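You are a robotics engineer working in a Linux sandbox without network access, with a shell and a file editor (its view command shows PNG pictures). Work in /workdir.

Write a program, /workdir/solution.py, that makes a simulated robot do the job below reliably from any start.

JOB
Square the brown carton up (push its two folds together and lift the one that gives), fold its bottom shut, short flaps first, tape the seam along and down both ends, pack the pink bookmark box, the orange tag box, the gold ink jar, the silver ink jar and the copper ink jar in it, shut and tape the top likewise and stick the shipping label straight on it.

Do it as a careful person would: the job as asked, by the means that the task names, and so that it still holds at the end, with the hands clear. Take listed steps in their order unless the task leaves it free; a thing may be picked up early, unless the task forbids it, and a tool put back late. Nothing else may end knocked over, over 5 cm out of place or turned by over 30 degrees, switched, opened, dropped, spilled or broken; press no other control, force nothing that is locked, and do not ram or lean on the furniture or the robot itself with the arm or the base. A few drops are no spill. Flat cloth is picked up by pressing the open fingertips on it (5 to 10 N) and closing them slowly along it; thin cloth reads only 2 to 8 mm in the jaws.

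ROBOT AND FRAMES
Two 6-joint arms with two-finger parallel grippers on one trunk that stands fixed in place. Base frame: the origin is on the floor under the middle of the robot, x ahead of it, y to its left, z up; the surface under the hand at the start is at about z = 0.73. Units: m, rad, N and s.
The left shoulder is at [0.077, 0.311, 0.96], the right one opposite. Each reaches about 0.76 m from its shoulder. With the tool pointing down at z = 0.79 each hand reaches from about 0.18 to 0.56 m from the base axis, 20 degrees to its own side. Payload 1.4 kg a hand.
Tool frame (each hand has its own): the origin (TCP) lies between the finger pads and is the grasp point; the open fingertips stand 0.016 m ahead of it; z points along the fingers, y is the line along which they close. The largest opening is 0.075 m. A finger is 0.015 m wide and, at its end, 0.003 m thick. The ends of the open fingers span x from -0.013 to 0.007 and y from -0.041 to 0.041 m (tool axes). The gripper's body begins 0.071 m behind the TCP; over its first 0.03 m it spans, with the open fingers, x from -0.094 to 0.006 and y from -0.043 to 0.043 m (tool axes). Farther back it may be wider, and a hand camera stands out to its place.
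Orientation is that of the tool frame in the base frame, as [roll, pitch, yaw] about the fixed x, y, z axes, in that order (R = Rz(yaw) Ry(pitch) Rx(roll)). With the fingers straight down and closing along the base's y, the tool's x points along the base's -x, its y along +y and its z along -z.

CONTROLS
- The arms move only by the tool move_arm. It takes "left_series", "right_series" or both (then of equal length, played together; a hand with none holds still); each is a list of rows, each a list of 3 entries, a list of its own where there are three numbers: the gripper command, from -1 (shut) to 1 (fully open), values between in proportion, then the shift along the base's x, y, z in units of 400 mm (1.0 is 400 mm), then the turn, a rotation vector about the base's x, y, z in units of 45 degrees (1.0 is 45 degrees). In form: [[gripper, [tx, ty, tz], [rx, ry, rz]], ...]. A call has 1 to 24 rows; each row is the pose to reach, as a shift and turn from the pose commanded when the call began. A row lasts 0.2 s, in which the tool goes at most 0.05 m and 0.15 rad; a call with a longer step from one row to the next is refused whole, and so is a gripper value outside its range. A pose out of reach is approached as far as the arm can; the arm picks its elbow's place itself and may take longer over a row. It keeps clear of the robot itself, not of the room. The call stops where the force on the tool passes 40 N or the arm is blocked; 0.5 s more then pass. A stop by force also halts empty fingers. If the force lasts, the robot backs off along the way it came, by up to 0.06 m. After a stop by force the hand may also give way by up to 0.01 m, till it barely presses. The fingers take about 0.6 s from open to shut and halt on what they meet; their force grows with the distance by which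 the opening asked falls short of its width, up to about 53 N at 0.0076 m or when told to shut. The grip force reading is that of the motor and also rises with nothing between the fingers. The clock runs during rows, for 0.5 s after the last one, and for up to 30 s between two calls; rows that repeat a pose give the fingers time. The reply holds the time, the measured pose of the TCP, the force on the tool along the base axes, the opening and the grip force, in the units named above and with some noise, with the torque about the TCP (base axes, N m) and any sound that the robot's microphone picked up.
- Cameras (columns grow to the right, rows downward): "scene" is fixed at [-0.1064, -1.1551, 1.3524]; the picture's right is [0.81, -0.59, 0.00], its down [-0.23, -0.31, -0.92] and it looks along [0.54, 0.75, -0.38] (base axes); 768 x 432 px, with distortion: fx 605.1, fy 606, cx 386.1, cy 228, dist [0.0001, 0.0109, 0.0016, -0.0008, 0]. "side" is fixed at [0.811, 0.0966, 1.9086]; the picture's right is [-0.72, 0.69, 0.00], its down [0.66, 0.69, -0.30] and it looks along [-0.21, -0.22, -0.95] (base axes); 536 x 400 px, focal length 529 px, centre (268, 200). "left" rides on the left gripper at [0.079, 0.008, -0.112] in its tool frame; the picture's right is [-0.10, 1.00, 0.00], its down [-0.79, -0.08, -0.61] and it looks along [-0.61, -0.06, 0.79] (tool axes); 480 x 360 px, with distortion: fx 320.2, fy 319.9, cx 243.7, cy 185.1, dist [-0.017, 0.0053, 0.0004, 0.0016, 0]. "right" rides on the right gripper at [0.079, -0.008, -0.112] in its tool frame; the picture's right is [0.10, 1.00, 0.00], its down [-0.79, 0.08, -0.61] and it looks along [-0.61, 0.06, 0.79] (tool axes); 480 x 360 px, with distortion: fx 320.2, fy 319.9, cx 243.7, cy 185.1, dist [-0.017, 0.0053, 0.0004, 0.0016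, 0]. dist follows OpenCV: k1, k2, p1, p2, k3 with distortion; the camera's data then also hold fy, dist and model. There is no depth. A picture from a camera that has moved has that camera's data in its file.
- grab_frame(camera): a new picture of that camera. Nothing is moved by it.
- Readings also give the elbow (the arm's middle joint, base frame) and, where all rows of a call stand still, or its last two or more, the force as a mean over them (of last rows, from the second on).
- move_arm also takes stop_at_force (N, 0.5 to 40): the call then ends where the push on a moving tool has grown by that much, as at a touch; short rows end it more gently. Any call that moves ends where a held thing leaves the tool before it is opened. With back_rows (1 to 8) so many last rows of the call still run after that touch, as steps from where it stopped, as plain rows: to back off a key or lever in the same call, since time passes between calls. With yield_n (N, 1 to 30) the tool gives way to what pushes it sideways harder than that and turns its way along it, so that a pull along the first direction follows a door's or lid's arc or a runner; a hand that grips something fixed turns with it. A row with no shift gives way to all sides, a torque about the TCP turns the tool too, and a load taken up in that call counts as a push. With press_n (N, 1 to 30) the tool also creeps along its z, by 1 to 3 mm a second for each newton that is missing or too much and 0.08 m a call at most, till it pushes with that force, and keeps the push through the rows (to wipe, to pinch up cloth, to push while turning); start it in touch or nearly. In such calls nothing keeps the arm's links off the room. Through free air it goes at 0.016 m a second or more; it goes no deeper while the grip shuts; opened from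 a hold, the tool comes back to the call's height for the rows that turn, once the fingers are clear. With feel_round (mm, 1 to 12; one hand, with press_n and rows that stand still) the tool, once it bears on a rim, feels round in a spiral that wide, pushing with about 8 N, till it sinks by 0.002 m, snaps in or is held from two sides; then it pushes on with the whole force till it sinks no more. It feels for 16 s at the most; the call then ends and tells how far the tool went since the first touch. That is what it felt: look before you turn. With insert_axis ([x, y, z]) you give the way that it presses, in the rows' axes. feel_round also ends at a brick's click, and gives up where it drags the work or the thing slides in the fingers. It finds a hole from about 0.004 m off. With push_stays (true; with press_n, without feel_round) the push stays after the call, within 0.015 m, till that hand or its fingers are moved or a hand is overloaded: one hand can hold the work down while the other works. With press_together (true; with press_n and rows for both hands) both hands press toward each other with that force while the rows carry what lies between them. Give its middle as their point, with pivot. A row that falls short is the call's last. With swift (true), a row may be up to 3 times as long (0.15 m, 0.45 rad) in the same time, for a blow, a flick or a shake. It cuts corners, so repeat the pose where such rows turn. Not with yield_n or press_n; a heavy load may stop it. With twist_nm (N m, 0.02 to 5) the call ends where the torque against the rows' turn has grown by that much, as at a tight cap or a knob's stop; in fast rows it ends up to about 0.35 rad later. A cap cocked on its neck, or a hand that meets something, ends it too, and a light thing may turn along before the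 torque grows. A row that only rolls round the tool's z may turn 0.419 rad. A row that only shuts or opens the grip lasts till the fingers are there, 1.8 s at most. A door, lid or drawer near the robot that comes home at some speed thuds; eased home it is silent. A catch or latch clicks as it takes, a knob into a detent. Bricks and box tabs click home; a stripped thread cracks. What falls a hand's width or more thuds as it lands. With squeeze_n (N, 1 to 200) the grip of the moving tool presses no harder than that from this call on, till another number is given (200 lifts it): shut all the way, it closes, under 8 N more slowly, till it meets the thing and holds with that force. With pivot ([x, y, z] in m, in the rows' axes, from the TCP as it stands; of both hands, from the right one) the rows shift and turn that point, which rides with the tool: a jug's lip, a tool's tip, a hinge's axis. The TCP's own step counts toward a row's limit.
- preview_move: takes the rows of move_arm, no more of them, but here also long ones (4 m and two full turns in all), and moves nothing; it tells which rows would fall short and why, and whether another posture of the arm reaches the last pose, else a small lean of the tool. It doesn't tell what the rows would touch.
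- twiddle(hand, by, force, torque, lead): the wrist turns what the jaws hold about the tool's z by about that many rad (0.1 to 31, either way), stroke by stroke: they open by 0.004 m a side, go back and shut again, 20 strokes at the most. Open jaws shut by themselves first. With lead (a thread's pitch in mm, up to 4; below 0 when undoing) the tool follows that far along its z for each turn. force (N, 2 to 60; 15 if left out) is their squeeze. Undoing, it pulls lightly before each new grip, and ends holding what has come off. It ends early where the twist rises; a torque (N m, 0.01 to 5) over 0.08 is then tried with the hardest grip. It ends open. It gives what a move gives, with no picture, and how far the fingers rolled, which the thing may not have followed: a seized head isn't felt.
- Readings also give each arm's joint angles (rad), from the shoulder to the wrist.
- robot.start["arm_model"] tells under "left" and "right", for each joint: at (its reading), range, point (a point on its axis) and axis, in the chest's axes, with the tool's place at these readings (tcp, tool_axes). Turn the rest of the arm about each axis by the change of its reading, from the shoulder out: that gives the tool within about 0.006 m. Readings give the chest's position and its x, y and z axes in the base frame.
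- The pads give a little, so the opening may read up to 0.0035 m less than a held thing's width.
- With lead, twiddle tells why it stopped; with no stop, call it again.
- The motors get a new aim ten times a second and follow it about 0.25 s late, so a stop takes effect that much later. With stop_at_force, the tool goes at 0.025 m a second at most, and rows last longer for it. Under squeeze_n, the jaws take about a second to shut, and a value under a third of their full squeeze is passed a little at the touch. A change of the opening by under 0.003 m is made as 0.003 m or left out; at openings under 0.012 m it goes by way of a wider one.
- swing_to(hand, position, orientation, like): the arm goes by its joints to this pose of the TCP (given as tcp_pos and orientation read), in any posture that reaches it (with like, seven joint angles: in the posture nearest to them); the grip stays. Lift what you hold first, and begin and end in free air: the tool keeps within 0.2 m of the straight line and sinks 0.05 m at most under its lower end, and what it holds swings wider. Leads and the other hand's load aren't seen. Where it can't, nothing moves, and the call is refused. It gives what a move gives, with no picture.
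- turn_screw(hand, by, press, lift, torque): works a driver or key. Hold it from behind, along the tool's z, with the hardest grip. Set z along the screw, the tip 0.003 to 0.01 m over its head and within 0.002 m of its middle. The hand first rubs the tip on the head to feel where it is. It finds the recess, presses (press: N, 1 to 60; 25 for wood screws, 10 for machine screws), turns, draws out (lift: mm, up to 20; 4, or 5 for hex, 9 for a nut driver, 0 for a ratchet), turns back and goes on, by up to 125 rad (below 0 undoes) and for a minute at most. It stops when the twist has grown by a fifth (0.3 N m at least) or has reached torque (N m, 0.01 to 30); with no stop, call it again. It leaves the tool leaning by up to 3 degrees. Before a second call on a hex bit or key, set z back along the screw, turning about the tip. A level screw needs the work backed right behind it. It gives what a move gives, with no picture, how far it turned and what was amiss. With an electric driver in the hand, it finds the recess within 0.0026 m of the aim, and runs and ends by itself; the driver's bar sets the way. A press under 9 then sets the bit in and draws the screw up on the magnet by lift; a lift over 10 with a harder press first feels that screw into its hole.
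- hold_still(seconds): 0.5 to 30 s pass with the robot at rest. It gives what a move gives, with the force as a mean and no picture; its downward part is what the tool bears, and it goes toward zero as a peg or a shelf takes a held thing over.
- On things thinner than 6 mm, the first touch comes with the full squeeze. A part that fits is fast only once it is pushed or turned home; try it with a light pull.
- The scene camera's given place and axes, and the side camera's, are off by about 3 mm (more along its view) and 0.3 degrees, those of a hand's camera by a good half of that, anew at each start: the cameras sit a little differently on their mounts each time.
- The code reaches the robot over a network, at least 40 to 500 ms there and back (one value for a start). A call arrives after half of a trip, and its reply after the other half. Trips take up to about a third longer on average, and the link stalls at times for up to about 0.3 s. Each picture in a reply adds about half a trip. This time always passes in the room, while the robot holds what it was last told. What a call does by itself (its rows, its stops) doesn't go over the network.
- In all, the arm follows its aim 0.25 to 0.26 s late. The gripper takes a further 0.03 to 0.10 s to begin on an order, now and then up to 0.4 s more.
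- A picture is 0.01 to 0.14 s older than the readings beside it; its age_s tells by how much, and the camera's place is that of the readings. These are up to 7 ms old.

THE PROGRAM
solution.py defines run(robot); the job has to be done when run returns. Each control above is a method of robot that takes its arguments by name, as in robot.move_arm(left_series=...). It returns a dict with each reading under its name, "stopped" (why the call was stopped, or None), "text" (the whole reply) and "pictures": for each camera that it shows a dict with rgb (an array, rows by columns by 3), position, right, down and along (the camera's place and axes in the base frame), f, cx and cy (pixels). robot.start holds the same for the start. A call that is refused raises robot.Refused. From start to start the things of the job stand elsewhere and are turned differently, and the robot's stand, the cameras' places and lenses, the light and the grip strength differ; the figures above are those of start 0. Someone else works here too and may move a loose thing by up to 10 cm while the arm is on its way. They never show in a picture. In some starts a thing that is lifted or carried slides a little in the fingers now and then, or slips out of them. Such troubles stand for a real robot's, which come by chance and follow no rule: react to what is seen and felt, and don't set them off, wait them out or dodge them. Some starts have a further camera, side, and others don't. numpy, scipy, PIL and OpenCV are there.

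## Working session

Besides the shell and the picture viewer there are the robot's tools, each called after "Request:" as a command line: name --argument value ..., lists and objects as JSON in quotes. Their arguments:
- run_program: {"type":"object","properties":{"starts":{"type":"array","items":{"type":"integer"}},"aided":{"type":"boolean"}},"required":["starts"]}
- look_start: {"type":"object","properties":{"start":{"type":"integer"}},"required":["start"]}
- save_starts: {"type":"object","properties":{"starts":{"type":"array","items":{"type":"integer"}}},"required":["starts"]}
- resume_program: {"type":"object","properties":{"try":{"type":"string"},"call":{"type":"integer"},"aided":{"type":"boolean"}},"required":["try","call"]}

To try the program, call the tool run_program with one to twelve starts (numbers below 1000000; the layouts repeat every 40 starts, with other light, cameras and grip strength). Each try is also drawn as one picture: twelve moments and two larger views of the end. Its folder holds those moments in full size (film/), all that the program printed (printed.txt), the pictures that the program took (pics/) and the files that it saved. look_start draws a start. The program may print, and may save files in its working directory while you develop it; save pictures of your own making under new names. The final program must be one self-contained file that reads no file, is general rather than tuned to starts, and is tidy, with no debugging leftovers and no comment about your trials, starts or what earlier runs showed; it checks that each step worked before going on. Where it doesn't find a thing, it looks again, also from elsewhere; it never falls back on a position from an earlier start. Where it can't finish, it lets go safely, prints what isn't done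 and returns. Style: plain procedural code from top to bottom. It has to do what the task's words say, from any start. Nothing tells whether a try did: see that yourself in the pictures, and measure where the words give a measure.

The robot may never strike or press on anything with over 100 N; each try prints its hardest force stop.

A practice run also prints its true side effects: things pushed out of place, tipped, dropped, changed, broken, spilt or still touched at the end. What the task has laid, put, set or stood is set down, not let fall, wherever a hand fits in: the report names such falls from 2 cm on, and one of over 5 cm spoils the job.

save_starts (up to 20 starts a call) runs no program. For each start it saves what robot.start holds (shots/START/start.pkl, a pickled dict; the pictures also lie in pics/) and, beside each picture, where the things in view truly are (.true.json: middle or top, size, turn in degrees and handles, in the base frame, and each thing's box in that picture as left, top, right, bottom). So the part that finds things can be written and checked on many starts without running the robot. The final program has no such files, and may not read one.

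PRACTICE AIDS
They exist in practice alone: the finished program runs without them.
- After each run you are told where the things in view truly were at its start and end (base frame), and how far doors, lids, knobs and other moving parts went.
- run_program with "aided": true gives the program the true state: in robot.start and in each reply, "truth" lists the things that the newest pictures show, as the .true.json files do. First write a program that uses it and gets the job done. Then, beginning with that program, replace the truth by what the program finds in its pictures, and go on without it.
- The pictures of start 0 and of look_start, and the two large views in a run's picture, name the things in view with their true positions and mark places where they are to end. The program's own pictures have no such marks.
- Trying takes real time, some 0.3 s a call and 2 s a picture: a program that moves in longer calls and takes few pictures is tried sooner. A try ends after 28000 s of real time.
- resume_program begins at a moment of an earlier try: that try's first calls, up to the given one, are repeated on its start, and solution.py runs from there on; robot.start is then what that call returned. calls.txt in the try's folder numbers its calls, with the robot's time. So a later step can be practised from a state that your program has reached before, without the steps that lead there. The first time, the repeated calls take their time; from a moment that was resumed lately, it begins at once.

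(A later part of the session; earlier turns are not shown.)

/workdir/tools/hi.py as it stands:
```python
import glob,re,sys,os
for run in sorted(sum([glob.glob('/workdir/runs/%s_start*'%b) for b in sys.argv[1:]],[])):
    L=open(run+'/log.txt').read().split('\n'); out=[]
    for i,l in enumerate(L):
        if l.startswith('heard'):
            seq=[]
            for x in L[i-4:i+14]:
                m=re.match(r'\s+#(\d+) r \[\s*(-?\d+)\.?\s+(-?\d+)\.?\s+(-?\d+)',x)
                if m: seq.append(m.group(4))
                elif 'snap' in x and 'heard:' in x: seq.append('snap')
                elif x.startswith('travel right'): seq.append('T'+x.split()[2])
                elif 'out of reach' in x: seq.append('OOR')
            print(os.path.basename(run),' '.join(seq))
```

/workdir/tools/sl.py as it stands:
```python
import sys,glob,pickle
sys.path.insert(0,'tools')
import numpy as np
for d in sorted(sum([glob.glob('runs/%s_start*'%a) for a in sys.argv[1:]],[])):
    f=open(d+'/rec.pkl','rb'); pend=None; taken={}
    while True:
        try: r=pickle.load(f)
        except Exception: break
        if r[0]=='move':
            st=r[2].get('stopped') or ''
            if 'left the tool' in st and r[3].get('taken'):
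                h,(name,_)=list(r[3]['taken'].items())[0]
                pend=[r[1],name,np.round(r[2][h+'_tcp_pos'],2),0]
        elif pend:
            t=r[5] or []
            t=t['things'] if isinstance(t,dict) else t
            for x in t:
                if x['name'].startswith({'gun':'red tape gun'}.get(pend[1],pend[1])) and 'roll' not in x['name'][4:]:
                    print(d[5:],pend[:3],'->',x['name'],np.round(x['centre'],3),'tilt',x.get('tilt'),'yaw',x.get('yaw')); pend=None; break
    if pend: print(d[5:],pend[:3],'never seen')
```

```bash
cd /workdir && cat src/things.py
```

```text
# ---------------------------------------------------------------- how the things look

TITLES = {'flat': 'flat carton', 'tray': 'tray', 'gun': 'tape gun', 'label': 'shipping label', 'pink': 'pink bookmark box', 'orange': 'orange tag box',
          'gold': 'gold ink jar', 'silver': 'silver ink jar', 'copper': 'copper ink jar'}
# For each thing the step and the turns with which it is sought, and the share of its outline that must be found.
SEARCH = {'flat': (0.012, np.arange(0, 180, 8), 0.55), 'tray': (0.012, np.arange(0, 180, 8), 0.3), 'gun': (0.01, np.arange(0, 360, 8), 0.4),
          'label': (0.01, np.arange(-60, 61, 10), 0.45), 'pink': (0.008, np.arange(0, 180, 8), 0.45), 'orange': (0.008, np.arange(0, 180, 10), 0.45)}


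def part(at, middle, half, colour, form=CUBE):
    return box(at[0] + at[1] @ middle, at[1], half), colour, form


def placed(x, z):
    return vec(x[0], x[1], z), rot(EZ, x[2])


def flat_carton(x):
    u = heading(x[2])
    return carton(vec(x[0], x[1], TABLE + 0.0061), np.stack([u, EZ, cross(u, EZ)], 1), 2, np.zeros(8))


def carton_parts(c):
    return [(plate, 'tan', CUBE) for plate in plates(c)]


def flat_parts(x, colour='card'):
    """The upper face of the flat carton."""
    every, thin = plates(flat_carton(x)), 0.0015
    return [(box(every[k][0] + thin * EZ - trim * every[k][1][:, 1], every[k][1], every[k][2] - vec(0, trim, thin)), colour, CUBE)
            for k, trim in ((1, 0), (2, 0), (5, 0.0004), (6, 0.0009), (9, 0.0004), (10, 0.0009))]


def thing_parts(name, x):
    """The parts by which a loose thing is known, at a place and turn x."""
    at = placed(x, TABLE)
    if name == 'flat':
        return flat_parts(x)
    if name == 'gun':
        return [part(at, vec(-0.0023, 0.006, 0.03), (0.0536, 0.0536, 0.024), 'tape', DRUM), part(at, vec(-0.0023, 0.006, 0.054), (0.0355, 0.0355, 0.001), 'red', DRUM),
                part(at, vec(-0.1257, -0.0225, 0.0295), (0.0635, 0.01, 0.015), 'red')]
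    if name == 'label':
        return [part(at, vec(0, 0, 0.0745), (0.051, 0.0387, 0.0002), 'white'), part(at, vec(0.036, 0, 0.037), (0.0535, 0.0586, 0.0366), 'grey')]
    if name == 'tray':
        return [part(at, vec(0, 0, 0.005), (0.125, 0.1, 0.005), 'green')]
    if name == 'lying':
        return [(box(at[0] + 0.022 * EZ, at[1] @ rot(EY, 90), (0.019, 0.019, 0.0195)), 'any', DRUM)]
    return [part(at, vec(0, 0, 0.003 + SIZES[name][2] / 2), SIZES[name] / 2, name)]


def known(*but):
    """The boxes of the things that may hide others."""
    return [b for name, boxes in S['things'].items() if name not in but + ('tray', 'beyond') for b in boxes]


def slops(views):
    return [(0.0015, 0.005) if view['name'] in HANDS else (0.002, 0.003) for view in views]


def doubt(information, yaw, lever):
    """How far a fitted thing may be off, from what is known of its place and, at this index, its turn."""
    spread = np.sqrt(np.diag(np.linalg.inv(information)))
    return max(spread[0], spread[1], lever * np.radians(spread[yaw]))


def worth(view, points):
    """How well a view shows these points: its pixels to a metre there, less where it is aslant or they are hidden."""
    sight = points.mean(0) - view['pose'][0]
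    return in_sight(view, points, []).mean() * view['K'][0, 0] * sight[2] ** 2 / np.linalg.norm(sight) ** 3


def close_up(view, points):
    return view['name'] in HANDS and worth(view, points) > 250 and view['pose'][1][2, 2] < -0.15


def upright_jar(name):
    return name in JARS and name not in S['lying']


def fit_lying(view, at, others):
    """The place and turn of a jar that would lie on its side about at a point, and how sure that is."""
    fits = [refine(lambda x: thing_parts('lying', x), vec(*at[:2], yaw), vec(0.01, 0.01, 12), [view], others, [(0.0005, 0.001)], (0.008, 0.004, 0.002), 0.003)
            for yaw in range(0, 180, 30)]
    x, found = max(fits, key=lambda fit: fit[1])[:2]
    return x, found / 0.66


def find_jar(name, views, middle, extent):
    """The likeliest lid within an extent of a middle, and how sure that is. A jar that has slipped and shows no lid may lie on its side.
    In a glare all metals look alike, so the metal counts for less where no other jar is in question or more views are of no help."""
    others, best, traces = known(name), (vec(*middle[:2], 0), 0), [(0.5, middle)] * (name in S['lying'])
    lenient = all(jar in S['things'] for jar in JARS if jar != name) or extent[0] < 0.05 or len(views) > 9
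    for view in views:
        for at, share, metal in lids(view):
            if np.all(np.abs(at[:2] - middle[:2]) < extent) and gaps(at - 0.03 * EZ, others) > 0.012 and in_sight(view, at[None], others)[0]:
                sureness = share / 0.66 * (1 if metal == name else 0.82 if lenient else 0.6)
                best = max(best, (vec(*ranged(view, at)[:2], 0), sureness if close_up(view, at[None]) else sureness / 1.6), key=lambda fit: fit[1])
                traces.append((share, at))
    log('  jar', name, best[0], 'sure %.2f' % best[1], error(name, best[0]))
    if best[1] >= 1:
        S['lying'].discard(name)
    elif name in S['slipped']:
        near = [at for _, at in sorted(traces, key=lambda trace: -trace[0]) if close_up(views[-1], vec(*at[:2], TABLE + 0.02)[None])]
        lying = max([(best[0], 0)] + [fit_lying(views[-1], at, others) for at in near[:4]], key=lambda fit: fit[1])
        log('  lying', lying[0], 'sure %.2f' % lying[1], error(name, lying[0]))
        if lying[1] >= 1:
            S['lying'].add(name)
            return lying
    return best


def fit_thing(name, x, views):
    """Fits a thing near x in the two views that show that place best. Gives its place and turn, and how sure that is: from 1 on it can be grasped by it."""
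    if name in JARS:
        return find_jar(name, views, x, (0.02, 0.02))
    points = corners([p[0] for p in thing_parts(name, x)])
    points = (points + points.mean(0)) / 2
    views = sorted(views, key=lambda view: worth(view, points))[::-1][:2]
    views = [view for view in views if worth(view, points) >= 0.5 * worth(views[0], points)]
    step, _, need = SEARCH[name]
    x, found, _, information = refine(lambda x: thing_parts(name, x), x, vec(0.02, 0.02, 10), views, known(name), slops(views), (1.2 * step, 0.006, 0.004, 0.003))
    off = doubt(information, 2, 0.18 if name == 'gun' else 0.1)
    log('  fit', name, x, 'found %.2f doubt %.1f' % (found, 1000 * off), [(v['name'], int(worth(v, points))) for v in views], error(name, x))
    return x, found / need if off < 0.004 and close_up(views[0], points) else min(found / need, 0.99) * min(1, 0.004 / off)


def locate(name, views, middle, extent):
    if name in JARS:
        return find_jar(name, views, middle, extent)
    step, yaws, _ = SEARCH[name]
    peaks = search(lambda x: thing_parts(name, x)[:None if name == 'gun' else 1], views, [] if name == 'tray' else known(name), middle, extent, step, yaws, 3)
    fits = [fit_thing(name, x, views) for x in peaks]
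    return max(zip(fits, (1.25, 1.05, 1)), key=lambda f: f[0][1] * f[1])[0]


def note(name, x, rise=0.0):
    """Keeps a thing's place and turn, and the room that it takes."""
    S['at'][name] = x
    if name == 'gun':
        p, G = lying_gun(x)
        S['things'][name] = [box(p, G, [0.05, 0.05, 0.027]), box(p + G @ vec(0.085, -0.04, 0), G, [0.032, 0.024, 0.027]),
                             box(p + G @ vec(-0.125, -0.025, 0), G, [0.065, 0.011, 0.015])]
    elif name == 'label':
        S['things'][name] = [part(placed(x, TABLE), middle, half, None)[0] for middle, half in
                             ((vec(0.033, 0, 0.0375), (0.059, 0.06, 0.0375)), (vec(-0.04, 0, 0.0745), (0.015, 0.042, 0.004)))]
    elif name == 'tray':
        S['things'][name] = [thing_parts(name, x)[0][0]]
    else:
        foot = TABLE + rise + (0.004 if gaps(vec(x[0], x[1], TABLE), S['things']['tray']) <= 0 else 0)
        S['things'][name] = [box(*placed(x, foot + SIZES[name][2] / 2), SIZES[name] / 2)]


def look_down(target, lean=0.0, hand=None):
    """A view from above a place, by the camera of the nearer hand."""
    hand = hand or ('left' if target[1] > -0.08 else 'right')
    if np.linalg.norm((tip(OTHER[hand]) - target)[:2]) < 0.25:
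        park(OTHER[hand])
    S['grip'][hand] = -1
    aim_camera(hand, vec(target[0], target[1], TABLE + 0.02), lean * EY - EZ, 0.34)
    return picture(hand)


def seek(name, views):
    """Finds a loose thing on the table, first near where it last was. Till the views show it well, more are taken:
    from above its likeliest place, and all over the table."""
    S['things'].pop(name, None)
    last = S['at'].get(name)
    spots = sorted([vec(x, y, 0) for x in (0.38, 0.58) for y in (-0.55, -0.2, 0.15)], key=lambda p: 0 if last is None else np.linalg.norm((p - last)[:2]))
    for k in range(0 if last is None else -3, 11):
        x, sureness = locate(name, views, last, (0.13, 0.13)) if k < 0 else locate(name, views, vec(0.5, -0.18), (0.32, 0.62))
        if sureness >= 1:
            return note(name, x)
        x = last if k == -3 else x
        target = spots[k // 2] if k > 0 and k % 2 else corners([p[0] for p in thing_parts(name, x)]).mean(0)
        views.append(look_down(target, 0.25 * (0, 1, -1)[(k if k < 0 else k // 2) % 3]))
    raise Trouble('the %s is not to be found' % TITLES[name])


def recheck(name, hand):
    """Looks at a thing again from the hand that hovers over it. Gives the rigid motion by which it is off, or None if that is more than a little."""
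    old, views, at, opening = S['at'][name], [picture(hand)], goal(hand), S['grip'][hand]
    x, sureness = fit_thing(name, old, views)
    if sureness < 1.2:
        x, sureness = max((x, sureness), locate(name, views, old, (0.12, 0.12)), key=lambda f: f[1])
    if sureness >= 1:
        note(name, x)
    else:
        S['things'].pop(name, None)
        must(not S['push'][OTHER[hand]].any(), 'the %s was moved' % TITLES[name])
        seek(name, views + [picture(camera) for camera in S['fixed']])
        park(OTHER[hand])
    x = S['at'][name]
    turn = rot(EZ, 0 if upright_jar(name) else wrap(x[2] - old[2], 90 if name in JARS else 180 if name in SIZES else 360))
    if np.linalg.norm((x - old)[:2]) > 0.015 or turn[0, 0] < 0.99:
        return None
    if sureness < 1:
        S['grip'][hand] = opening
        travel(hand, at)
        settle(hand)
    return vec(x[0], x[1], 0) - turn @ vec(old[0], old[1], 0), turn


def level(c):
    """The carton resting on the table, with the axis that is most nearly upright quite so."""
    up = c['axes'][:, np.abs(c['axes'][2]).argmax()]
    return on_table(moved(c, from_rotvec(cross(up, EZ) * np.sign(up[2]))))


def altered(c, x):
    """The carton shifted, turned, sheared and with its flaps bent by the numbers x."""
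    return dict(moved(c, from_rotvec(np.radians(x[3:6])), by=x[:3]), opened=c['opened'] + x[6], flaps=c['flaps'] + x[7:])


def flap_angle(c, k, views):
    """The angle at which the views show the edges of flap k best."""
    angles, others = np.arange(-20 if c['flaps'][k] < 25 else 28, 125, 4), known('carton')
    scores = -np.minimum(((angles - c['flaps'][k]) / 30) ** 2, 3)
    for i, angle in enumerate(angles):
        for view in views:
            line = contour(view, carton_parts(bent(c, [k], angle)), others, 0.007)
            if len(line['points']) > 3:
                miss, sure, pixel = edges(view, line, 0.003)
                scores[i] += (np.minimum(sure, 0.5) * np.exp(-0.5 * (miss / (pixel + 0.001)) ** 2) - 0.2).sum()
    return angles[scores.argmax()]


def fit_carton(c, views, wide=False):
    """The carton as the views show it near where it is thought to be, and the share of its outline that they show there."""
    feet = [k for k in range(8) if hinge(c, k)[3][2] < -0.5 and c['flaps'][k] < 25]
    c = level(bent(c, feet, 0))
    if wide:
        x = search(lambda x: carton_parts(moved(c, rot(EZ, x[2]))), views, [], c['middle'], (0.13, 0.13), 0.012, np.arange(-42, 43, 7))[0]
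        c = moved(c, rot(EZ, x[2]), by=vec(*(x[:2] - c['middle'][:2]), 0))
    spread = np.r_[0.015, 0.015, 0.001, 0.3, 0.3, 5, 0.3 if c['flaps'].max() > 80 else 4, np.where(c['flaps'] > 80, 0.01, np.where(np.isin(range(8), feet), 1, 3))]
    slop = [(0.0015, 0.005) if view['name'] in HANDS else (0.0008, 0.0008) for view in views]
    x, found, _, information = refine(lambda x: carton_parts(altered(c, x)), np.zeros(15), spread, views, known('carton'), slop, (0.018, 0.012, 0.007, 0.004, 0.003), blur=1)
    return level(altered(c, x)), found * min(1, 0.005 / doubt(information, 5, 0.09))


def carton_in_sight(hand):
    """The share of the carton's corners that a free hand's camera has before it."""
    place, axes = within(pose(hand), camera_mount(hand))
    x, y, z = ((corners(plates(S['carton'])) - place) @ axes).T
    return 0 if S['push'][hand].any() or len(S['held'][hand]) else np.mean((z > 0.06) & (np.abs(x) < 0.7 * z) & (y > -0.52 * z) & (y < 0.3 * z))


def guesses(c, effort):
    """What may have become of the carton, if it is not as it was thought to be."""
    sheared = [reopened(c, angle) for angle in range(15, 125, 18)] if c['axes'][2, 1] > 0.9 and c['flaps'].max() < 25 else []
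    return [c] + S['maybe'] + sheared + [moved(c, rot(EZ, turn)) for turn in (-85, 85) if effort]


def see_carton(loose=(), free=None, more=()):
    """Looks where the carton is, and at what angles its loose flaps stand. Gives how far it is from where it was thought to be.
    Where the views leave a doubt it looks again with every camera, and then from elsewhere with a free hand."""
    before, hand = S['carton'], max(HANDS, key=carton_in_sight)
    names = ['scene'] + [hand] * int(carton_in_sight(hand) > 0.25)
    views = [picture(name) for name in names] + list(more)
    for effort in range(4 if free else 2):
        c, found = fit_flat(views) if before['opened'] < 5 else fit_carton(before, views)
        if found < 0.72:
            fits = [(c, found + 0.03)] + [fit_carton(guess, views, True) for guess in guesses(before, effort) if guess['opened'] >= 5]
            if before['opened'] >= 5 and before['axes'][2, 1] > 0.9 and before['flaps'].max() < 25:
                fits.append(fit_flat(views))
            c, found = max(fits, key=lambda fit: fit[1] + 0.1 * (fit[0]['opened'] < 5))
        for k in loose:
            c = bent(c, [k], flap_angle(c, k, views))
        if len(loose):
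            c, found = fit_carton(c, views)
        c = judge(c, found, effort, views)
        if found > 0.62 - 0.04 * effort:
            note_carton(c)
            S['maybe'] = []
            if effort > 1:
                park(free)
            return np.linalg.norm(folds(c) - folds(before), axis=1).max()
        if effort == 0:
            views += [picture(name) for name in S['fixed'] if name not in names]
        elif free and effort < 3:
            S['grip'][free] = -1
            aim_camera(free, c['middle'], unit(c['middle'] - shoulder(free)) * (2 - effort) - EZ, 0.42)
            views.append(picture(free))
    raise Trouble('the carton is not as it should be')


def face_carton(hand, rise):
    S['grip'][hand] = -1
    aim_camera(hand, S['carton']['middle'] + rise * EZ, heading(-75) - 0.75 * EZ if hand == 'left' else heading(50) - 2 * EZ, 0.44 if hand == 'left' else 0.36)


def view_carton(loose=(), hand='left'):
    """Looks at the carton with the scene camera and that of a hand; at loose flaps, from above as well."""
    above = []
    if len(loose):
        face_carton('right', 0.06)
        above = [picture('right')]
        park('right')
    face_carton(hand, 0.05 * len(above))
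    see_carton(loose, 'right', above)
    park(hand)
```

```bash
cd /workdir && python3 tools/sl.py 12 130 132 2>/dev/null | grep gun; python3 tools/sl.py 120 121 122 123 124 125 126 127 128 129 130 132 2>/dev/null | grep gun; ls runs/132_start484/pics | grep -E '^(87|88|89).*png'; grep -n "def travel" -A75 src/base.py
```

```text
130_start467 [767, 'gun', array([ 0.4 , -0.65,  0.82])] -> red tape gun [ 0.425 -0.602  0.759] tilt 0 yaw 43.0
130_start467 [960, 'gun', array([ 0.53, -0.61,  0.84])] -> red tape gun [ 0.516 -0.618  0.759] tilt 0 yaw 17.0
130_start468 [727, 'gun', array([ 0.45, -0.76,  0.94])] -> red tape gun [ 0.524 -0.777  0.779] tilt 90 yaw 37.0
132_start484 [858, 'gun', array([ 0.46, -0.55,  1.  ])] -> red tape gun [ 0.445 -0.588  0.779] tilt 90 yaw 81.0
132_start488 [162, 'gun', array([ 0.41, -0.66,  0.82])] -> red tape gun [ 0.509 -0.631  0.759] tilt 0 yaw 41.0
132_start494 [345, 'gun', array([ 0.56, -0.53,  0.86])] -> red tape gun [ 0.68  -0.483  0.759] tilt 0 yaw 83.0
123_start354 [162, 'gun', array([ 0.4 , -0.62,  0.8 ])] -> red tape gun [ 0.45  -0.604  0.759] tilt 0 yaw 44.0
123_start356 [337, 'gun', array([ 0.44, -0.62,  0.85])] -> red tape gun [ 0.437 -0.609  0.759] tilt 0 yaw 49.0
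124_start400 [799, 'gun', array([ 0.42, -0.64,  0.82])] -> red tape gun [ 0.425 -0.592  0.759] tilt 0 yaw 46.0
124_start400 [843, 'gun', array([ 0.46, -0.6 ,  0.89])] -> red tape gun [ 0.493 -0.609  0.759] tilt 0 yaw 78.0
124_start411 [199, 'gun', array([ 0.4 , -0.65,  0.81])] -> red tape gun [ 0.426 -0.632  0.759] tilt 0 yaw 11.0
124_start411 [1109, 'gun', array([ 0.44, -0.67,  0.84])] -> red tape gun [ 0.444 -0.647  0.759] tilt 0 yaw 38.0
125_start400 [872, 'gun', array([ 0.52, -0.68,  0.82])] -> red tape gun [ 0.498 -0.611  0.759] tilt 0 yaw 80.0
127_start429 [857, 'gun', array([ 0.35, -0.64,  0.8 ])] -> red tape gun [ 0.363 -0.617  0.759] tilt 0 yaw 47.0
130_start467 [767, 'gun', array([ 0.4 , -0.65,  0.82])] -> red tape gun [ 0.425 -0.602  0.759] tilt 0 yaw 43.0
130_start467 [960, 'gun', array([ 0.53, -0.61,  0.84])] -> red tape gun [ 0.516 -0.618  0.759] tilt 0 yaw 17.0
130_start468 [727, 'gun', array([ 0.45, -0.76,  0.94])] -> red tape gun [ 0.524 -0.777  0.779] tilt 90 yaw 37.0
132_start484 [858, 'gun', array([ 0.46, -0.55,  1.  ])] -> red tape gun [ 0.445 -0.588  0.779] tilt 90 yaw 81.0
132_start488 [162, 'gun', array([ 0.41, -0.66,  0.82])] -> red tape gun [ 0.509 -0.631  0.759] tilt 0 yaw 41.0
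132_start494 [345, 'gun', array([ 0.56, -0.53,  0.86])] -> red tape gun [ 0.68  -0.483  0.759] tilt 0 yaw 83.0
878_scene.png
889_scene.png
890_right.png
895_right.png
526:def travel(hand, target, roughly=False):
527-    """Takes a hand by its joints to a pose, on a way that keeps clear of the things and of the other arm.
528-    Where the robot will not go the whole way, it tries another; roughly, it is content with as far as it got.
529-    An arm that merely sags under its load may be taken for blocked."""
530-    for k in range(3):
531-        arrived = play({hand: [(q, np.zeros(3)) for q in free_way(hand, joints(hand, *target), k)]})
532-        if arrived and (hand in S['astray'] or (lag(hand) > 0.008 and hand not in S['taken'])):
533-            anchor(hand)
534-        if arrived or roughly:
535-            return
536-        must('blocked' in (S['last']['stopped'] or 'blocked'), 'the %s arm was stopped on its way' % hand)
537-    raise Trouble('the %s arm does not get where it should' % hand)
538-
539-
540-def free_way(hand, q1, seed):
541-    """Joint angles that lead to q1 clear of everything; with seed 0, the straight way is among those tried."""
542-    boxes, shape = obstacles(), hand_shape(hand)
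543-    shape = np.vstack([shape, np.r_[TIP, 0.008, 0]])
544-
545-    def clearance(q):
546-        (middles, radii, _), other = arm_balls(hand, q, shape), S['want'][OTHER[hand]]
547-        return np.minimum((np.minimum(gaps(middles, boxes), apart(middles, OTHER[hand], other) - 0.01) - radii).min(-1), crowding(hand, q, other) - 0.125)
548-
549-    q0 = S['want'][hand]
550-    ends = np.maximum(clearance(np.array([q0, q1])), 0.004)
551-    ways, chance = [[q0, q1]][seed:], np.random.default_rng(seed)
552-    for k in range(80 * seed, 300):
553-        lift = [vec(0, -chance.uniform(0, 0.25 + k / 300), 0, 0, 0, 0) + chance.normal(0, 0.04 + k / 900, 6) for _ in range(2)]
554-        t = chance.uniform(0, 0.4, 2) * (k % 2)
555-        ways.append([q0, q0 + (q1 - q0) * t[0] + lift[0], q1 + (q0 - q1) * t[1] + lift[1], q1])
556-    best = -np.inf, None
557-    for way in sorted(ways, key=lambda w: np.linalg.norm(np.diff(w, axis=0), axis=1).sum()):
558-        q = joint_line(way, 0.04)[1:]
559-        if slack(q).min() < min(0.08, slack(q0), slack(q1)):
560-            continue
561-        need = np.minimum(0.03, np.minimum(ends[0] - 0.003 + 0.06 * np.abs(q - q0).max(1), ends[1] - 0.003 + 0.06 * np.abs(q - q1).max(1)))
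562-        best = max(best, ((clearance(q) - need).min(), way), key=lambda b: b[0])
563-        if best[0] >= 0:
564-            break
565-    log('travel', hand, round(best[0], 3), ends.round(3))
566-    if best[0] < -0.02:
567-        raise Trouble('the %s arm finds no free way' % hand)
568-    q = joint_line(best[1], 0.1)
569-    if hand in S['taken']:
570-        # What is carried is kept low, so that it does not fall far if it slips.
571-        lower, i = q + np.arange(0, 0.6, 0.025)[:, None, None] * vec(0, 1, 0, -1, 0, 0), np.arange(len(q))
572-        depth = ((clearance(lower[1:]) > 0.035) & (slack(lower[1:]) >= np.minimum(slack(q), 0.15))).cumprod(0).sum(0) * (i > 0) * (i < i[-1])
573-        q = lower[(depth + 3 * np.abs(i - i[:, None])).min(1), i]
574-    return list(q[1:]) + [q1]
575-
576-
577-def let_off(hand):
578-    """Notes that a hand holds nothing."""
579-    S['held'][hand], S['load'][hand] = np.zeros((0, 4)), np.zeros(4)
580-    S['taken'].pop(hand, None)
581-
582-
583-def withdraw(hand, by, step=0.03):
584-    """Shifts the fingertips, leaning the tool as far as the arm needs to get there."""
585-    p, R = goal(hand)
586-    axis = cross(p - shoulder(hand), EZ)
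587-    poses = [tip_at(p + R @ TIP + by, rot(axis, lean) @ R) for lean in (0, 6, -6, 12, -12, 18, 26, 34)]
588-    return go(hand, max(poses, key=lambda pose: min(room(hand, *pose), 0.15)) + (np.zeros(3),), step=step)
589-
590-
591-def park(hand):
592-    way = heading(10 if hand == 'left' else -25)
593-    travel(hand, tip_at(shoulder(hand) + 0.33 * way + 0.03 * EZ, frame(0.5 * way - EZ, -way)))
594-
595-
596-def camera_mount(hand):
597-    """The hand camera's place and its axes (right, down, along) in the tool frame."""
598-    s = 1 if hand == 'left' else -1
599-    right, along = vec(-0.10 * s, 1, 0), unit(vec(-0.61, -0.06 * s, 0.79))
600-    right = unit(right - along * (right @ along))
601-    return vec(0.079, 0.008 * s, -0.112), np.stack([right, cross(along, right), along], 1)
```

View /workdir/runs/132_start484/pics/890_right.png

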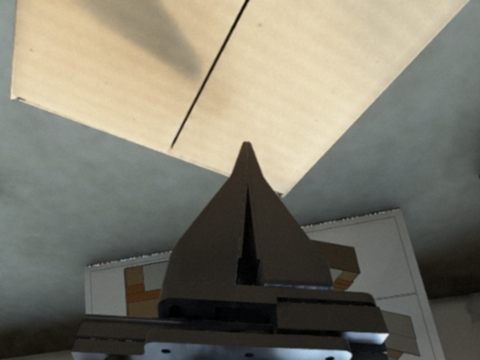

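```bash
cd /workdir && python3 - <<'E'
from PIL import Image
import glob
fs=sorted(glob.glob('runs/132_start484/pics/*_right.png'),key=lambda f:int(f.split('/')[-1].split('_')[0]))
fs=[f for f in fs if int(f.split('/')[-1].split('_')[0])>915][:4]
im=Image.new('RGB',(1440,792))
for i,f in enumerate(fs[:3]): im.paste(Image.open(f),(480*i,0))
im.paste(Image.open('runs/132_start484/pics/917_scene.png'),(0,360))
im.paste(Image.open('runs/132_start484/pics/918_side.png'),(770,360))
im.save('v/a.png'); print(fs)
E
python3 tools/hi.py 132 | tail -30
```

```text
['runs/132_start484/pics/920_right.png', 'runs/132_start484/pics/923_right.png', 'runs/132_start484/pics/925_right.png', 'runs/132_start484/pics/928_right.png']
132_start484 874 963 snap T0.003 1071 785 769 767 748 799
132_start485 868 955 snap T0.003 1056 787 759 741 742 800
132_start485 795 887 snap T0.003 938 787 760 745 746 799
132_start486 870 960 snap T0.003 1039 786 759 741 743 800
132_start486 795 888 snap T0.003 1023 779 757 745 740 801
132_start487 872 960 snap T0.003 1074 785 759 742 743 799
132_start487 796 887 snap T0.003 1045 831 788 758 744 744 798
132_start488 866 956 snap T0.003 1075 788 754 745 745 795
132_start488 793 885 snap T0.003 991 787 759 744 744 798
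132_start489 870 960 snap T0.003 1075 786 759 744 745 795
132_start489 797 885 snap T0.003 952 787 761 743 744 797
132_start490 873 964 snap T0.003 1066 786 760 744 744 797
132_start490 802 891 snap T0.001 1026 787 759 747 748 797
132_start491 871 963 snap T0.003 1179 824 784 758 744 744 799
132_start491 798 885 snap T0.002 1007 787 759 743 743 798
132_start492 868 960 snap T0.003 1032 786 760 744 743 796
132_start492 795 888 snap T0.001 949 789 761 745 745 795
132_start493 869 961 snap T0.003 1021 785 760 744 745 799
132_start493 797 885 snap T0.003 1003 781 757 745 743 798
132_start494 875 964 snap T0.003 1049 855 855 876 T0.01
132_start495 864 954 snap T0.003 1163 836 785 760 742 743 797
132_start495 796 885 snap T0.001 1056 811 789 759 743 744 799
```

View /workdir/v/a.png

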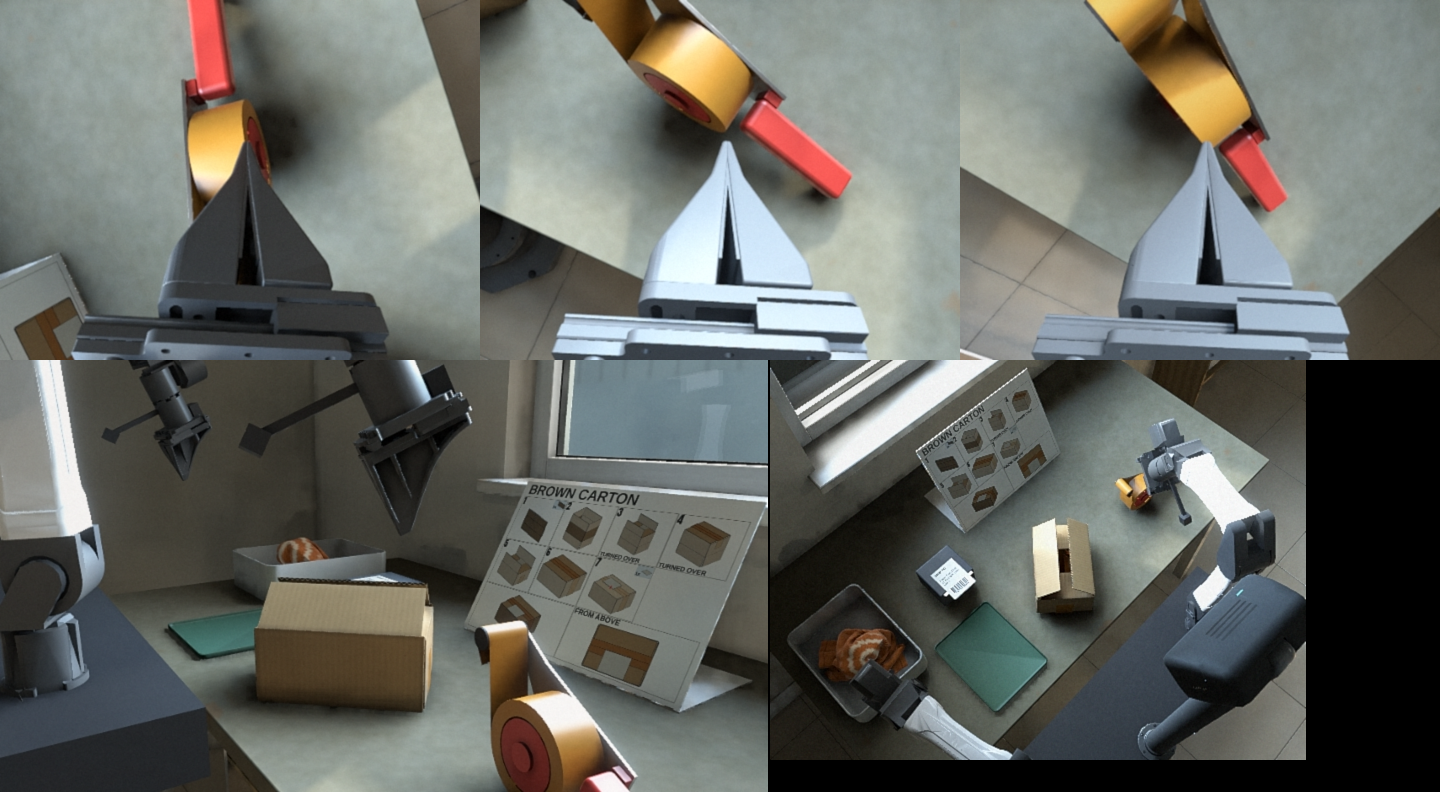

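```bash
cd /workdir && grep -n "def easiest" -A32 src/base.py; grep -n "^def go" -A40 src/base.py; grep -n "def obstacles" -A14 src/*.py; grep -n "def frame" -A8 src/base.py; grep -n "def tip_at" -A6 src/base.py; cat src/main.py; cat tools/rr.py; cat r.sh m.sh; grep -n "def search" -A32 src/see.py
```

```text
511:def easiest(hand, ways, boxes, opening=None):
512-    """Of (extra cost, list of poses), the list that the arm can follow most easily, with its cost."""
513-    p, R = [np.array([at[i] for _, way in ways for at in way]) for i in (0, 1)]
514-    costs = pose_costs(hand, p, R, boxes, None, opening).reshape(len(ways), -1).max(1) + [extra for extra, _ in ways]
515-    return ways[costs.argmin()][1], costs.min()
516-
517-
518-def joint_line(corners, step):
519-    path = [corners[0][None]]
520-    for a, b in zip(corners, corners[1:]):
521-        n = int(np.abs(b - a).max() / step) + 1
522-        path.append(a + (b - a) * np.arange(1, n + 1)[:, None] / n)
523-    return np.vstack(path)
524-
525-
526-def travel(hand, target, roughly=False):
527-    """Takes a hand by its joints to a pose, on a way that keeps clear of the things and of the other arm.
528-    Where the robot will not go the whole way, it tries another; roughly, it is content with as far as it got.
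529-    An arm that merely sags under its load may be taken for blocked."""
530-    for k in range(3):
531-        arrived = play({hand: [(q, np.zeros(3)) for q in free_way(hand, joints(hand, *target), k)]})
532-        if arrived and (hand in S['astray'] or (lag(hand) > 0.008 and hand not in S['taken'])):
533-            anchor(hand)
534-        if arrived or roughly:
535-            return
536-        must('blocked' in (S['last']['stopped'] or 'blocked'), 'the %s arm was stopped on its way' % hand)
537-    raise Trouble('the %s arm does not get where it should' % hand)
538-
539-
540-def free_way(hand, q1, seed):
541-    """Joint angles that lead to q1 clear of everything; with seed 0, the straight way is among those tried."""
542-    boxes, shape = obstacles(), hand_shape(hand)
543-    shape = np.vstack([shape, np.r_[TIP, 0.008, 0]])
196:def goal(hand):
197-    return true_pose(hand, S['want'][hand])
198-
199-
200-def tip(hand):
201-    p, R = pose(hand)
202-    return p + R @ S['point'][hand]
203-
204-
205-def lag(hand):
206-    p, R = goal(hand)
207-    return np.linalg.norm(tip(hand) - p - R @ S['point'][hand])
208-
209-
210-def width(hand):
211-    return S['last'][hand + '_gripper_width']
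212-
213-
214-# ---------------------------------------------------------------- moving
215-
216-def begin(robot):
217-    S.update(robot=robot, last=robot.start, fixed=[name for name in robot.start['pictures'] if name not in HANDS], cast={}, nudge={})
218-    S.update(things={}, at={}, maybe=[], taken={}, packed=[], slipped=set(), lying=set(), astray=set(), attempt=0, laid=False, heard='')
219-    for key in ('aim', 'want'):
220-        S[key] = {h: read_joints(h) for h in HANDS}
221-    for key, n in (('fault', 11), ('way', 6), ('trim', 6), ('push', 3), ('load', 4), ('held', (0, 4))):
222-        S[key] = {h: np.zeros(n) for h in HANDS}
223-    S['grip'] = {h: 1.0 for h in HANDS}
224-    S['point'] = {h: TIP for h in HANDS}
225-
226-
227-def steps(a, b, step, turn):
228-    return max(1, int(np.ceil(max(np.linalg.norm(b[0] - a[0]) / step, np.linalg.norm(rotvec(b[1] @ a[1].T)) / turn))))
229-
230-
231-def play(plan, **options):
232-    """Runs equally long lists of (joint angles, push) for one hand or both, leading each joint by its friction and load."""
233-    aims = {}
234-    for h, path in plan.items():
235-        if min(slack(q) for q, _ in path) < min(0.02, slack(S['want'][h]) - 0.03):
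236-            raise Trouble('a pose is out of the %s arm\'s reach' % h)
--
316:def go(hand, *poses, **kw):
317-    return move(**{hand: poses}, **kw)
318-
319-
320-def must(done, what):
321-    if not done:
322-        raise Trouble(what)
323-
324-
325-def push(**forces):
326-    return move(**{h: [goal(h) + (f,)] for h, f in forces.items()})
327-
328-
329-def press(hand, at, force):
330-    """Presses down at a pose with as much of a force as the soft arm gives without taking itself for blocked."""
331-    force = min(force, force * 0.075 / (lead(hand, at, -force * EZ, S['point'][hand]) + 1e-9))
332-    must(any(go(hand, at + (-share * force * EZ,), step=0.01) for share in (1, 0.7)), 'the %s hand cannot press there' % hand)
333-
334-
335-def stay(*hands, rows=2, **options):
336-    return play({h: [(S['want'][h], S['push'][h])] * rows for h in hands}, **options)
337-
338-
339-def settle(*hands, tol=0.0015, tries=3):
340-    """Leads the joints of hands in free air on till they stand where they are wanted."""
341-    for _ in range(tries):
342-        off = [h for h in hands if lag(h) > tol]
343-        if not off:
344-            return
345-        for h in off:
346-            miss = S['want'][h] - read_joints(h)
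347-            miss[np.abs(miss) < 0.002] = 0
348-            way = S['way'][h]
349-            S['trim'][h] = np.clip(S['trim'][h] + 0.8 * miss * np.abs(way), -0.12, 0.12)
350-            S['way'][h] = np.where(miss == 0, way, np.sign(miss) * np.where(way * miss > 0, 1, 0.7))
351-        stay(*off)
352-
353-
354-def open_to(hand, opening):
355-    """Sets the opening that the fingers take with the next move."""
356-    S['grip'][hand] = np.clip(opening / 0.0375 - 1, -1, 1)
src/base.py:371:def obstacles(*but):
src/base.py-372-    """The table, the robot's trunk and the known things as boxes, without those named."""
src/base.py-373-    fixed = [box([0.7, 0, TABLE - 0.2], np.eye(3), [0.55, 2, 0.2]), box([-0.12, 0, 0.59], np.eye(3), [0.3, 0.42, 0.3]),
src/base.py-374-             box([-0.19, 0, 0.9], np.eye(3), [0.3, 0.35, 0.1])]
src/base.py-375-    return fixed + [b for name, boxes in S['things'].items() if name not in but for b in boxes]
src/base.py-376-
src/base.py-377-
src/base.py-378-def hand_shape(hand, opening=None):
src/base.py-379-    """Balls that cover a hand and what it holds: tool x, y, z, radius and the gap that each should keep."""
src/base.py-380-    half = ((S['grip'][hand] + 1) * 0.0375 if opening is None else opening) / 2
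src/base.py-381-    balls = []
src/base.py-382-    for d in np.arange(0.012, 0.088, 0.005):
src/base.py-383-        thick = 0.002 + 0.176 * d + 0.18 * max(0, d - 0.025)
src/base.py-384-        balls += [[x, y, 0.016 - d, 0, 0.13 * d] for x in (0.007, -0.004 - 0.9 * d) for y in (-half - thick, half + thick)]
src/base.py-385-    balls += [[0.002 - 0.45 * d, side * (half + 0.36 * d - 0.012), 0.016 - d, 0.01, 0.008] for d in (0.05, 0.072) for side in (-1, 1)]
75:def frame(z, x):
76-    z = unit(z)
77-    x = unit(np.asarray(x, float) - z * np.dot(x, z))
78-    return np.stack([x, cross(z, x), z], 1)
79-
80-
81-def between(a, b, t):
82-    return a[0] + (b[0] - a[0]) * t, from_rotvec(rotvec(b[1] @ a[1].T) * t) @ a[1]
83-
93:def tip_at(p, R, tip=TIP):
94-    return np.asarray(p, float) - R @ tip, R
95-
96-
97-def touching(p, R, into):
98-    """The tool pose whose shut fingertips just meet a surface at p, pressing along into."""
99-    ahead = ((TIP_CORNERS - TIP) @ (into @ R)[..., None]).max(-2)


# ---------------------------------------------------------------- the job

def let_go():
    """Puts back what the hands hold, frees them from the carton and parks them."""
    for hand in HANDS[::-1]:
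        S['point'][hand] = TIP
        name, at = S['taken'].get(hand, (None, None))
        if name is None or width(hand) < 0.01:
            S['slipped'].add(name)
            let_off(hand)
            name = None
            grip(hand, min(width(hand) + 0.015, 0.075) if width(hand) > 0.001 else 0, squeeze_n=200)
        try:
            if 'carton' in S and np.linalg.norm((tip(hand) - S['carton']['middle'])[:2]) < 0.2:
                if not name:
                    withdraw(hand, 0.015 * EZ - 0.05 * goal(hand)[1][:, 2])
                withdraw(hand, max(corners(plates(S['carton']))[:, 2].max() + 0.03 - tip(hand)[2], 0.01) * EZ)
            else:
                withdraw(hand, 0.03 * EZ)
        except Trouble:
            push(**{hand: 0 * EZ})
        if name:
            travel(hand, shifted(at, 0.04 * EZ))
            go(hand, at, step=0.008)
            grip(hand, min(width(hand) + 0.02, 0.075))
            let_off(hand)
            note(name, S['at'][name])
            withdraw(hand, 0.05 * EZ)
    for hand in HANDS:
        park(hand)


def put_gun_back():
    shift_gun(S['home'])
    for hand in HANDS:
        park(hand)


STEPS = ([('finding the things', survey, ()), ('squaring the carton up', square_up, ()), ('standing it on its top', stand, (0,)),
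          ('shutting and taping the bottom', seal, (0,)), ('turning the carton over', stand, (1,))]
         + [('packing the ' + TITLES[name], pack, (name,)) for name in SIZES]
         + [('shutting and taping the top', seal, (1,)), ('taking the label', take_label, ()), ('laying the label on', lay_label, ()),
            ('pressing the label on', press_label, ()), ('putting the tape gun back', put_gun_back, ())])


def attempt(what, step, arguments):
    """Tries a step several times, letting go after each failure. Tells whether it was done."""
    for S['attempt'] in range(TRIES):
        try:
            log('STEP', what, S.get('n'), S['last'].get('t'))
            step(*arguments)
            mark(what)
            return True
        except (Trouble, S['robot'].Refused) as trouble:
            print('While %s: %s.' % (what, trouble))
            log('TROUBLE', S.get('n'), trouble)
        for _ in range(3):
            try:
                let_go()
                break
            except (Trouble, S['robot'].Refused) as trouble:
                print('While letting go: %s.' % trouble)
        if S['taken']:
            break
    return False


def work(steps):
    for i, step in enumerate(steps):
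        if not attempt(*step):
            print('Not done: %s.' % '; '.join(what for what, _, _ in steps[i:]))
            return
    print('The carton is packed, taped and labelled.')
import sys
sys.path.insert(0,'tools')
from env import *
def state(run,n):
    for r in recs('/workdir/runs/'+run):
        if r[0]=='move' and r[1]<=n: S.update(r[3]); S['last']=r[2]
        if r[0]=='snap' and r[1]<=n: S.update(r[7]); S['last']=r[4]
#!/bin/bash
# r.sh run n first last : builds a program that resumes there with these steps
cd /workdir; cat > exp/res.py <<E


TRIES = ${5:-2}


def run(robot):
    resume(robot, '$1', $2)
    work(STEPS[$3:$4])
E
./m.sh res
#!/bin/bash
cd /workdir; ./mk.sh src/base.py src/dbg.py src/carton.py exp/common.py $(for f in see things survey square turn flaps gun pack label main; do [ -f src/$f.py ] && echo src/$f.py; done) exp/$1.py
196:def search(make, views, others, middle, extent, step, yaws, count=1):
197-    """Of the free places within an extent of a middle and these turns, those few at which make(x, y, yaw) covers its colours best."""
198-    shifts = np.array([[x, y, 0] for x in np.arange(-extent[0], extent[0], step) for y in np.arange(-extent[1], extent[1], step)])
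199-    scores, peaks = np.zeros((len(yaws), len(shifts))), []
200-    for view in views:
201-        for i, yaw in enumerate(yaws):
202-            scores[i] += cover(view, make(vec(*middle[:2], yaw)), lambda points: points + shifts[:, None], step)
203-    scores[:, gaps(make(vec(*middle[:2], 0))[0][0][0] + shifts, others) < 0.01] = -np.inf
204-    for _ in range(count):
205-        i, j = np.unravel_index(scores.argmax(), scores.shape)
206-        peaks.append(vec(*(middle[:2] + shifts[j, :2]), yaws[i]))
207-        scores[np.ix_(np.abs(wrap(np.asarray(yaws) - yaws[i])) < 25, np.linalg.norm(shifts - shifts[j], axis=1) < 3 * step)] = -np.inf
208-    return peaks
209-
210-
211-def refine(make, x, spread, views, others, slops, reaches, spacing=0.007, blur=0.001):
212-    """Fits the numbers x of the shape make(x) to the edges in views, each of which may be off by its slop in place and turn.
213-    Edges may seem to lie out by blur pixels. Gives x, the share of the outline that was found,
214-    and for all numbers (x, then six a view, then its blur) their changes and what is known of them."""
215-    n, prior = len(x), np.concatenate([spread] + [np.repeat(slop, 3) for slop in slops] + [np.full(len(views), blur)])
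216-    change = np.zeros(len(prior))
217-    for reach in reaches:
218-        parts = make(x + change[:n])
219-        slopes = np.stack([np.vstack(vertices(make(x + change[:n] + 0.01 * d))) - np.vstack(vertices(parts)) for d in np.diag(spread)] or [np.vstack(vertices(parts))], -1)[..., :n] / 0.01
220-        rows, found = [np.zeros((0, len(prior) + 3))], []
221-        for i, view in enumerate(views):
222-            view = dict(view, pose=nudged(view['pose'], change[n + 6 * i:n + 6 * i + 6]))
223-            line = contour(view, parts, others, spacing)
224-            if len(line['points']) > 3:
225-                miss, sure, pixel = edges(view, line, reach)
226-                J = np.zeros((len(miss), len(prior)))
227-                J[:, :n] = np.einsum('ni,nij->nj', line['out'], slopes[line['a']] + (slopes[line['b']] - slopes[line['a']]) * line['share'][..., None])
228-                J[:, n + 6 * i:n + 6 * i + 6] = -np.c_[line['out'], np.cross(line['points'] - view['pose'][0], line['out'])] * np.repeat(slops[i], 3)
```

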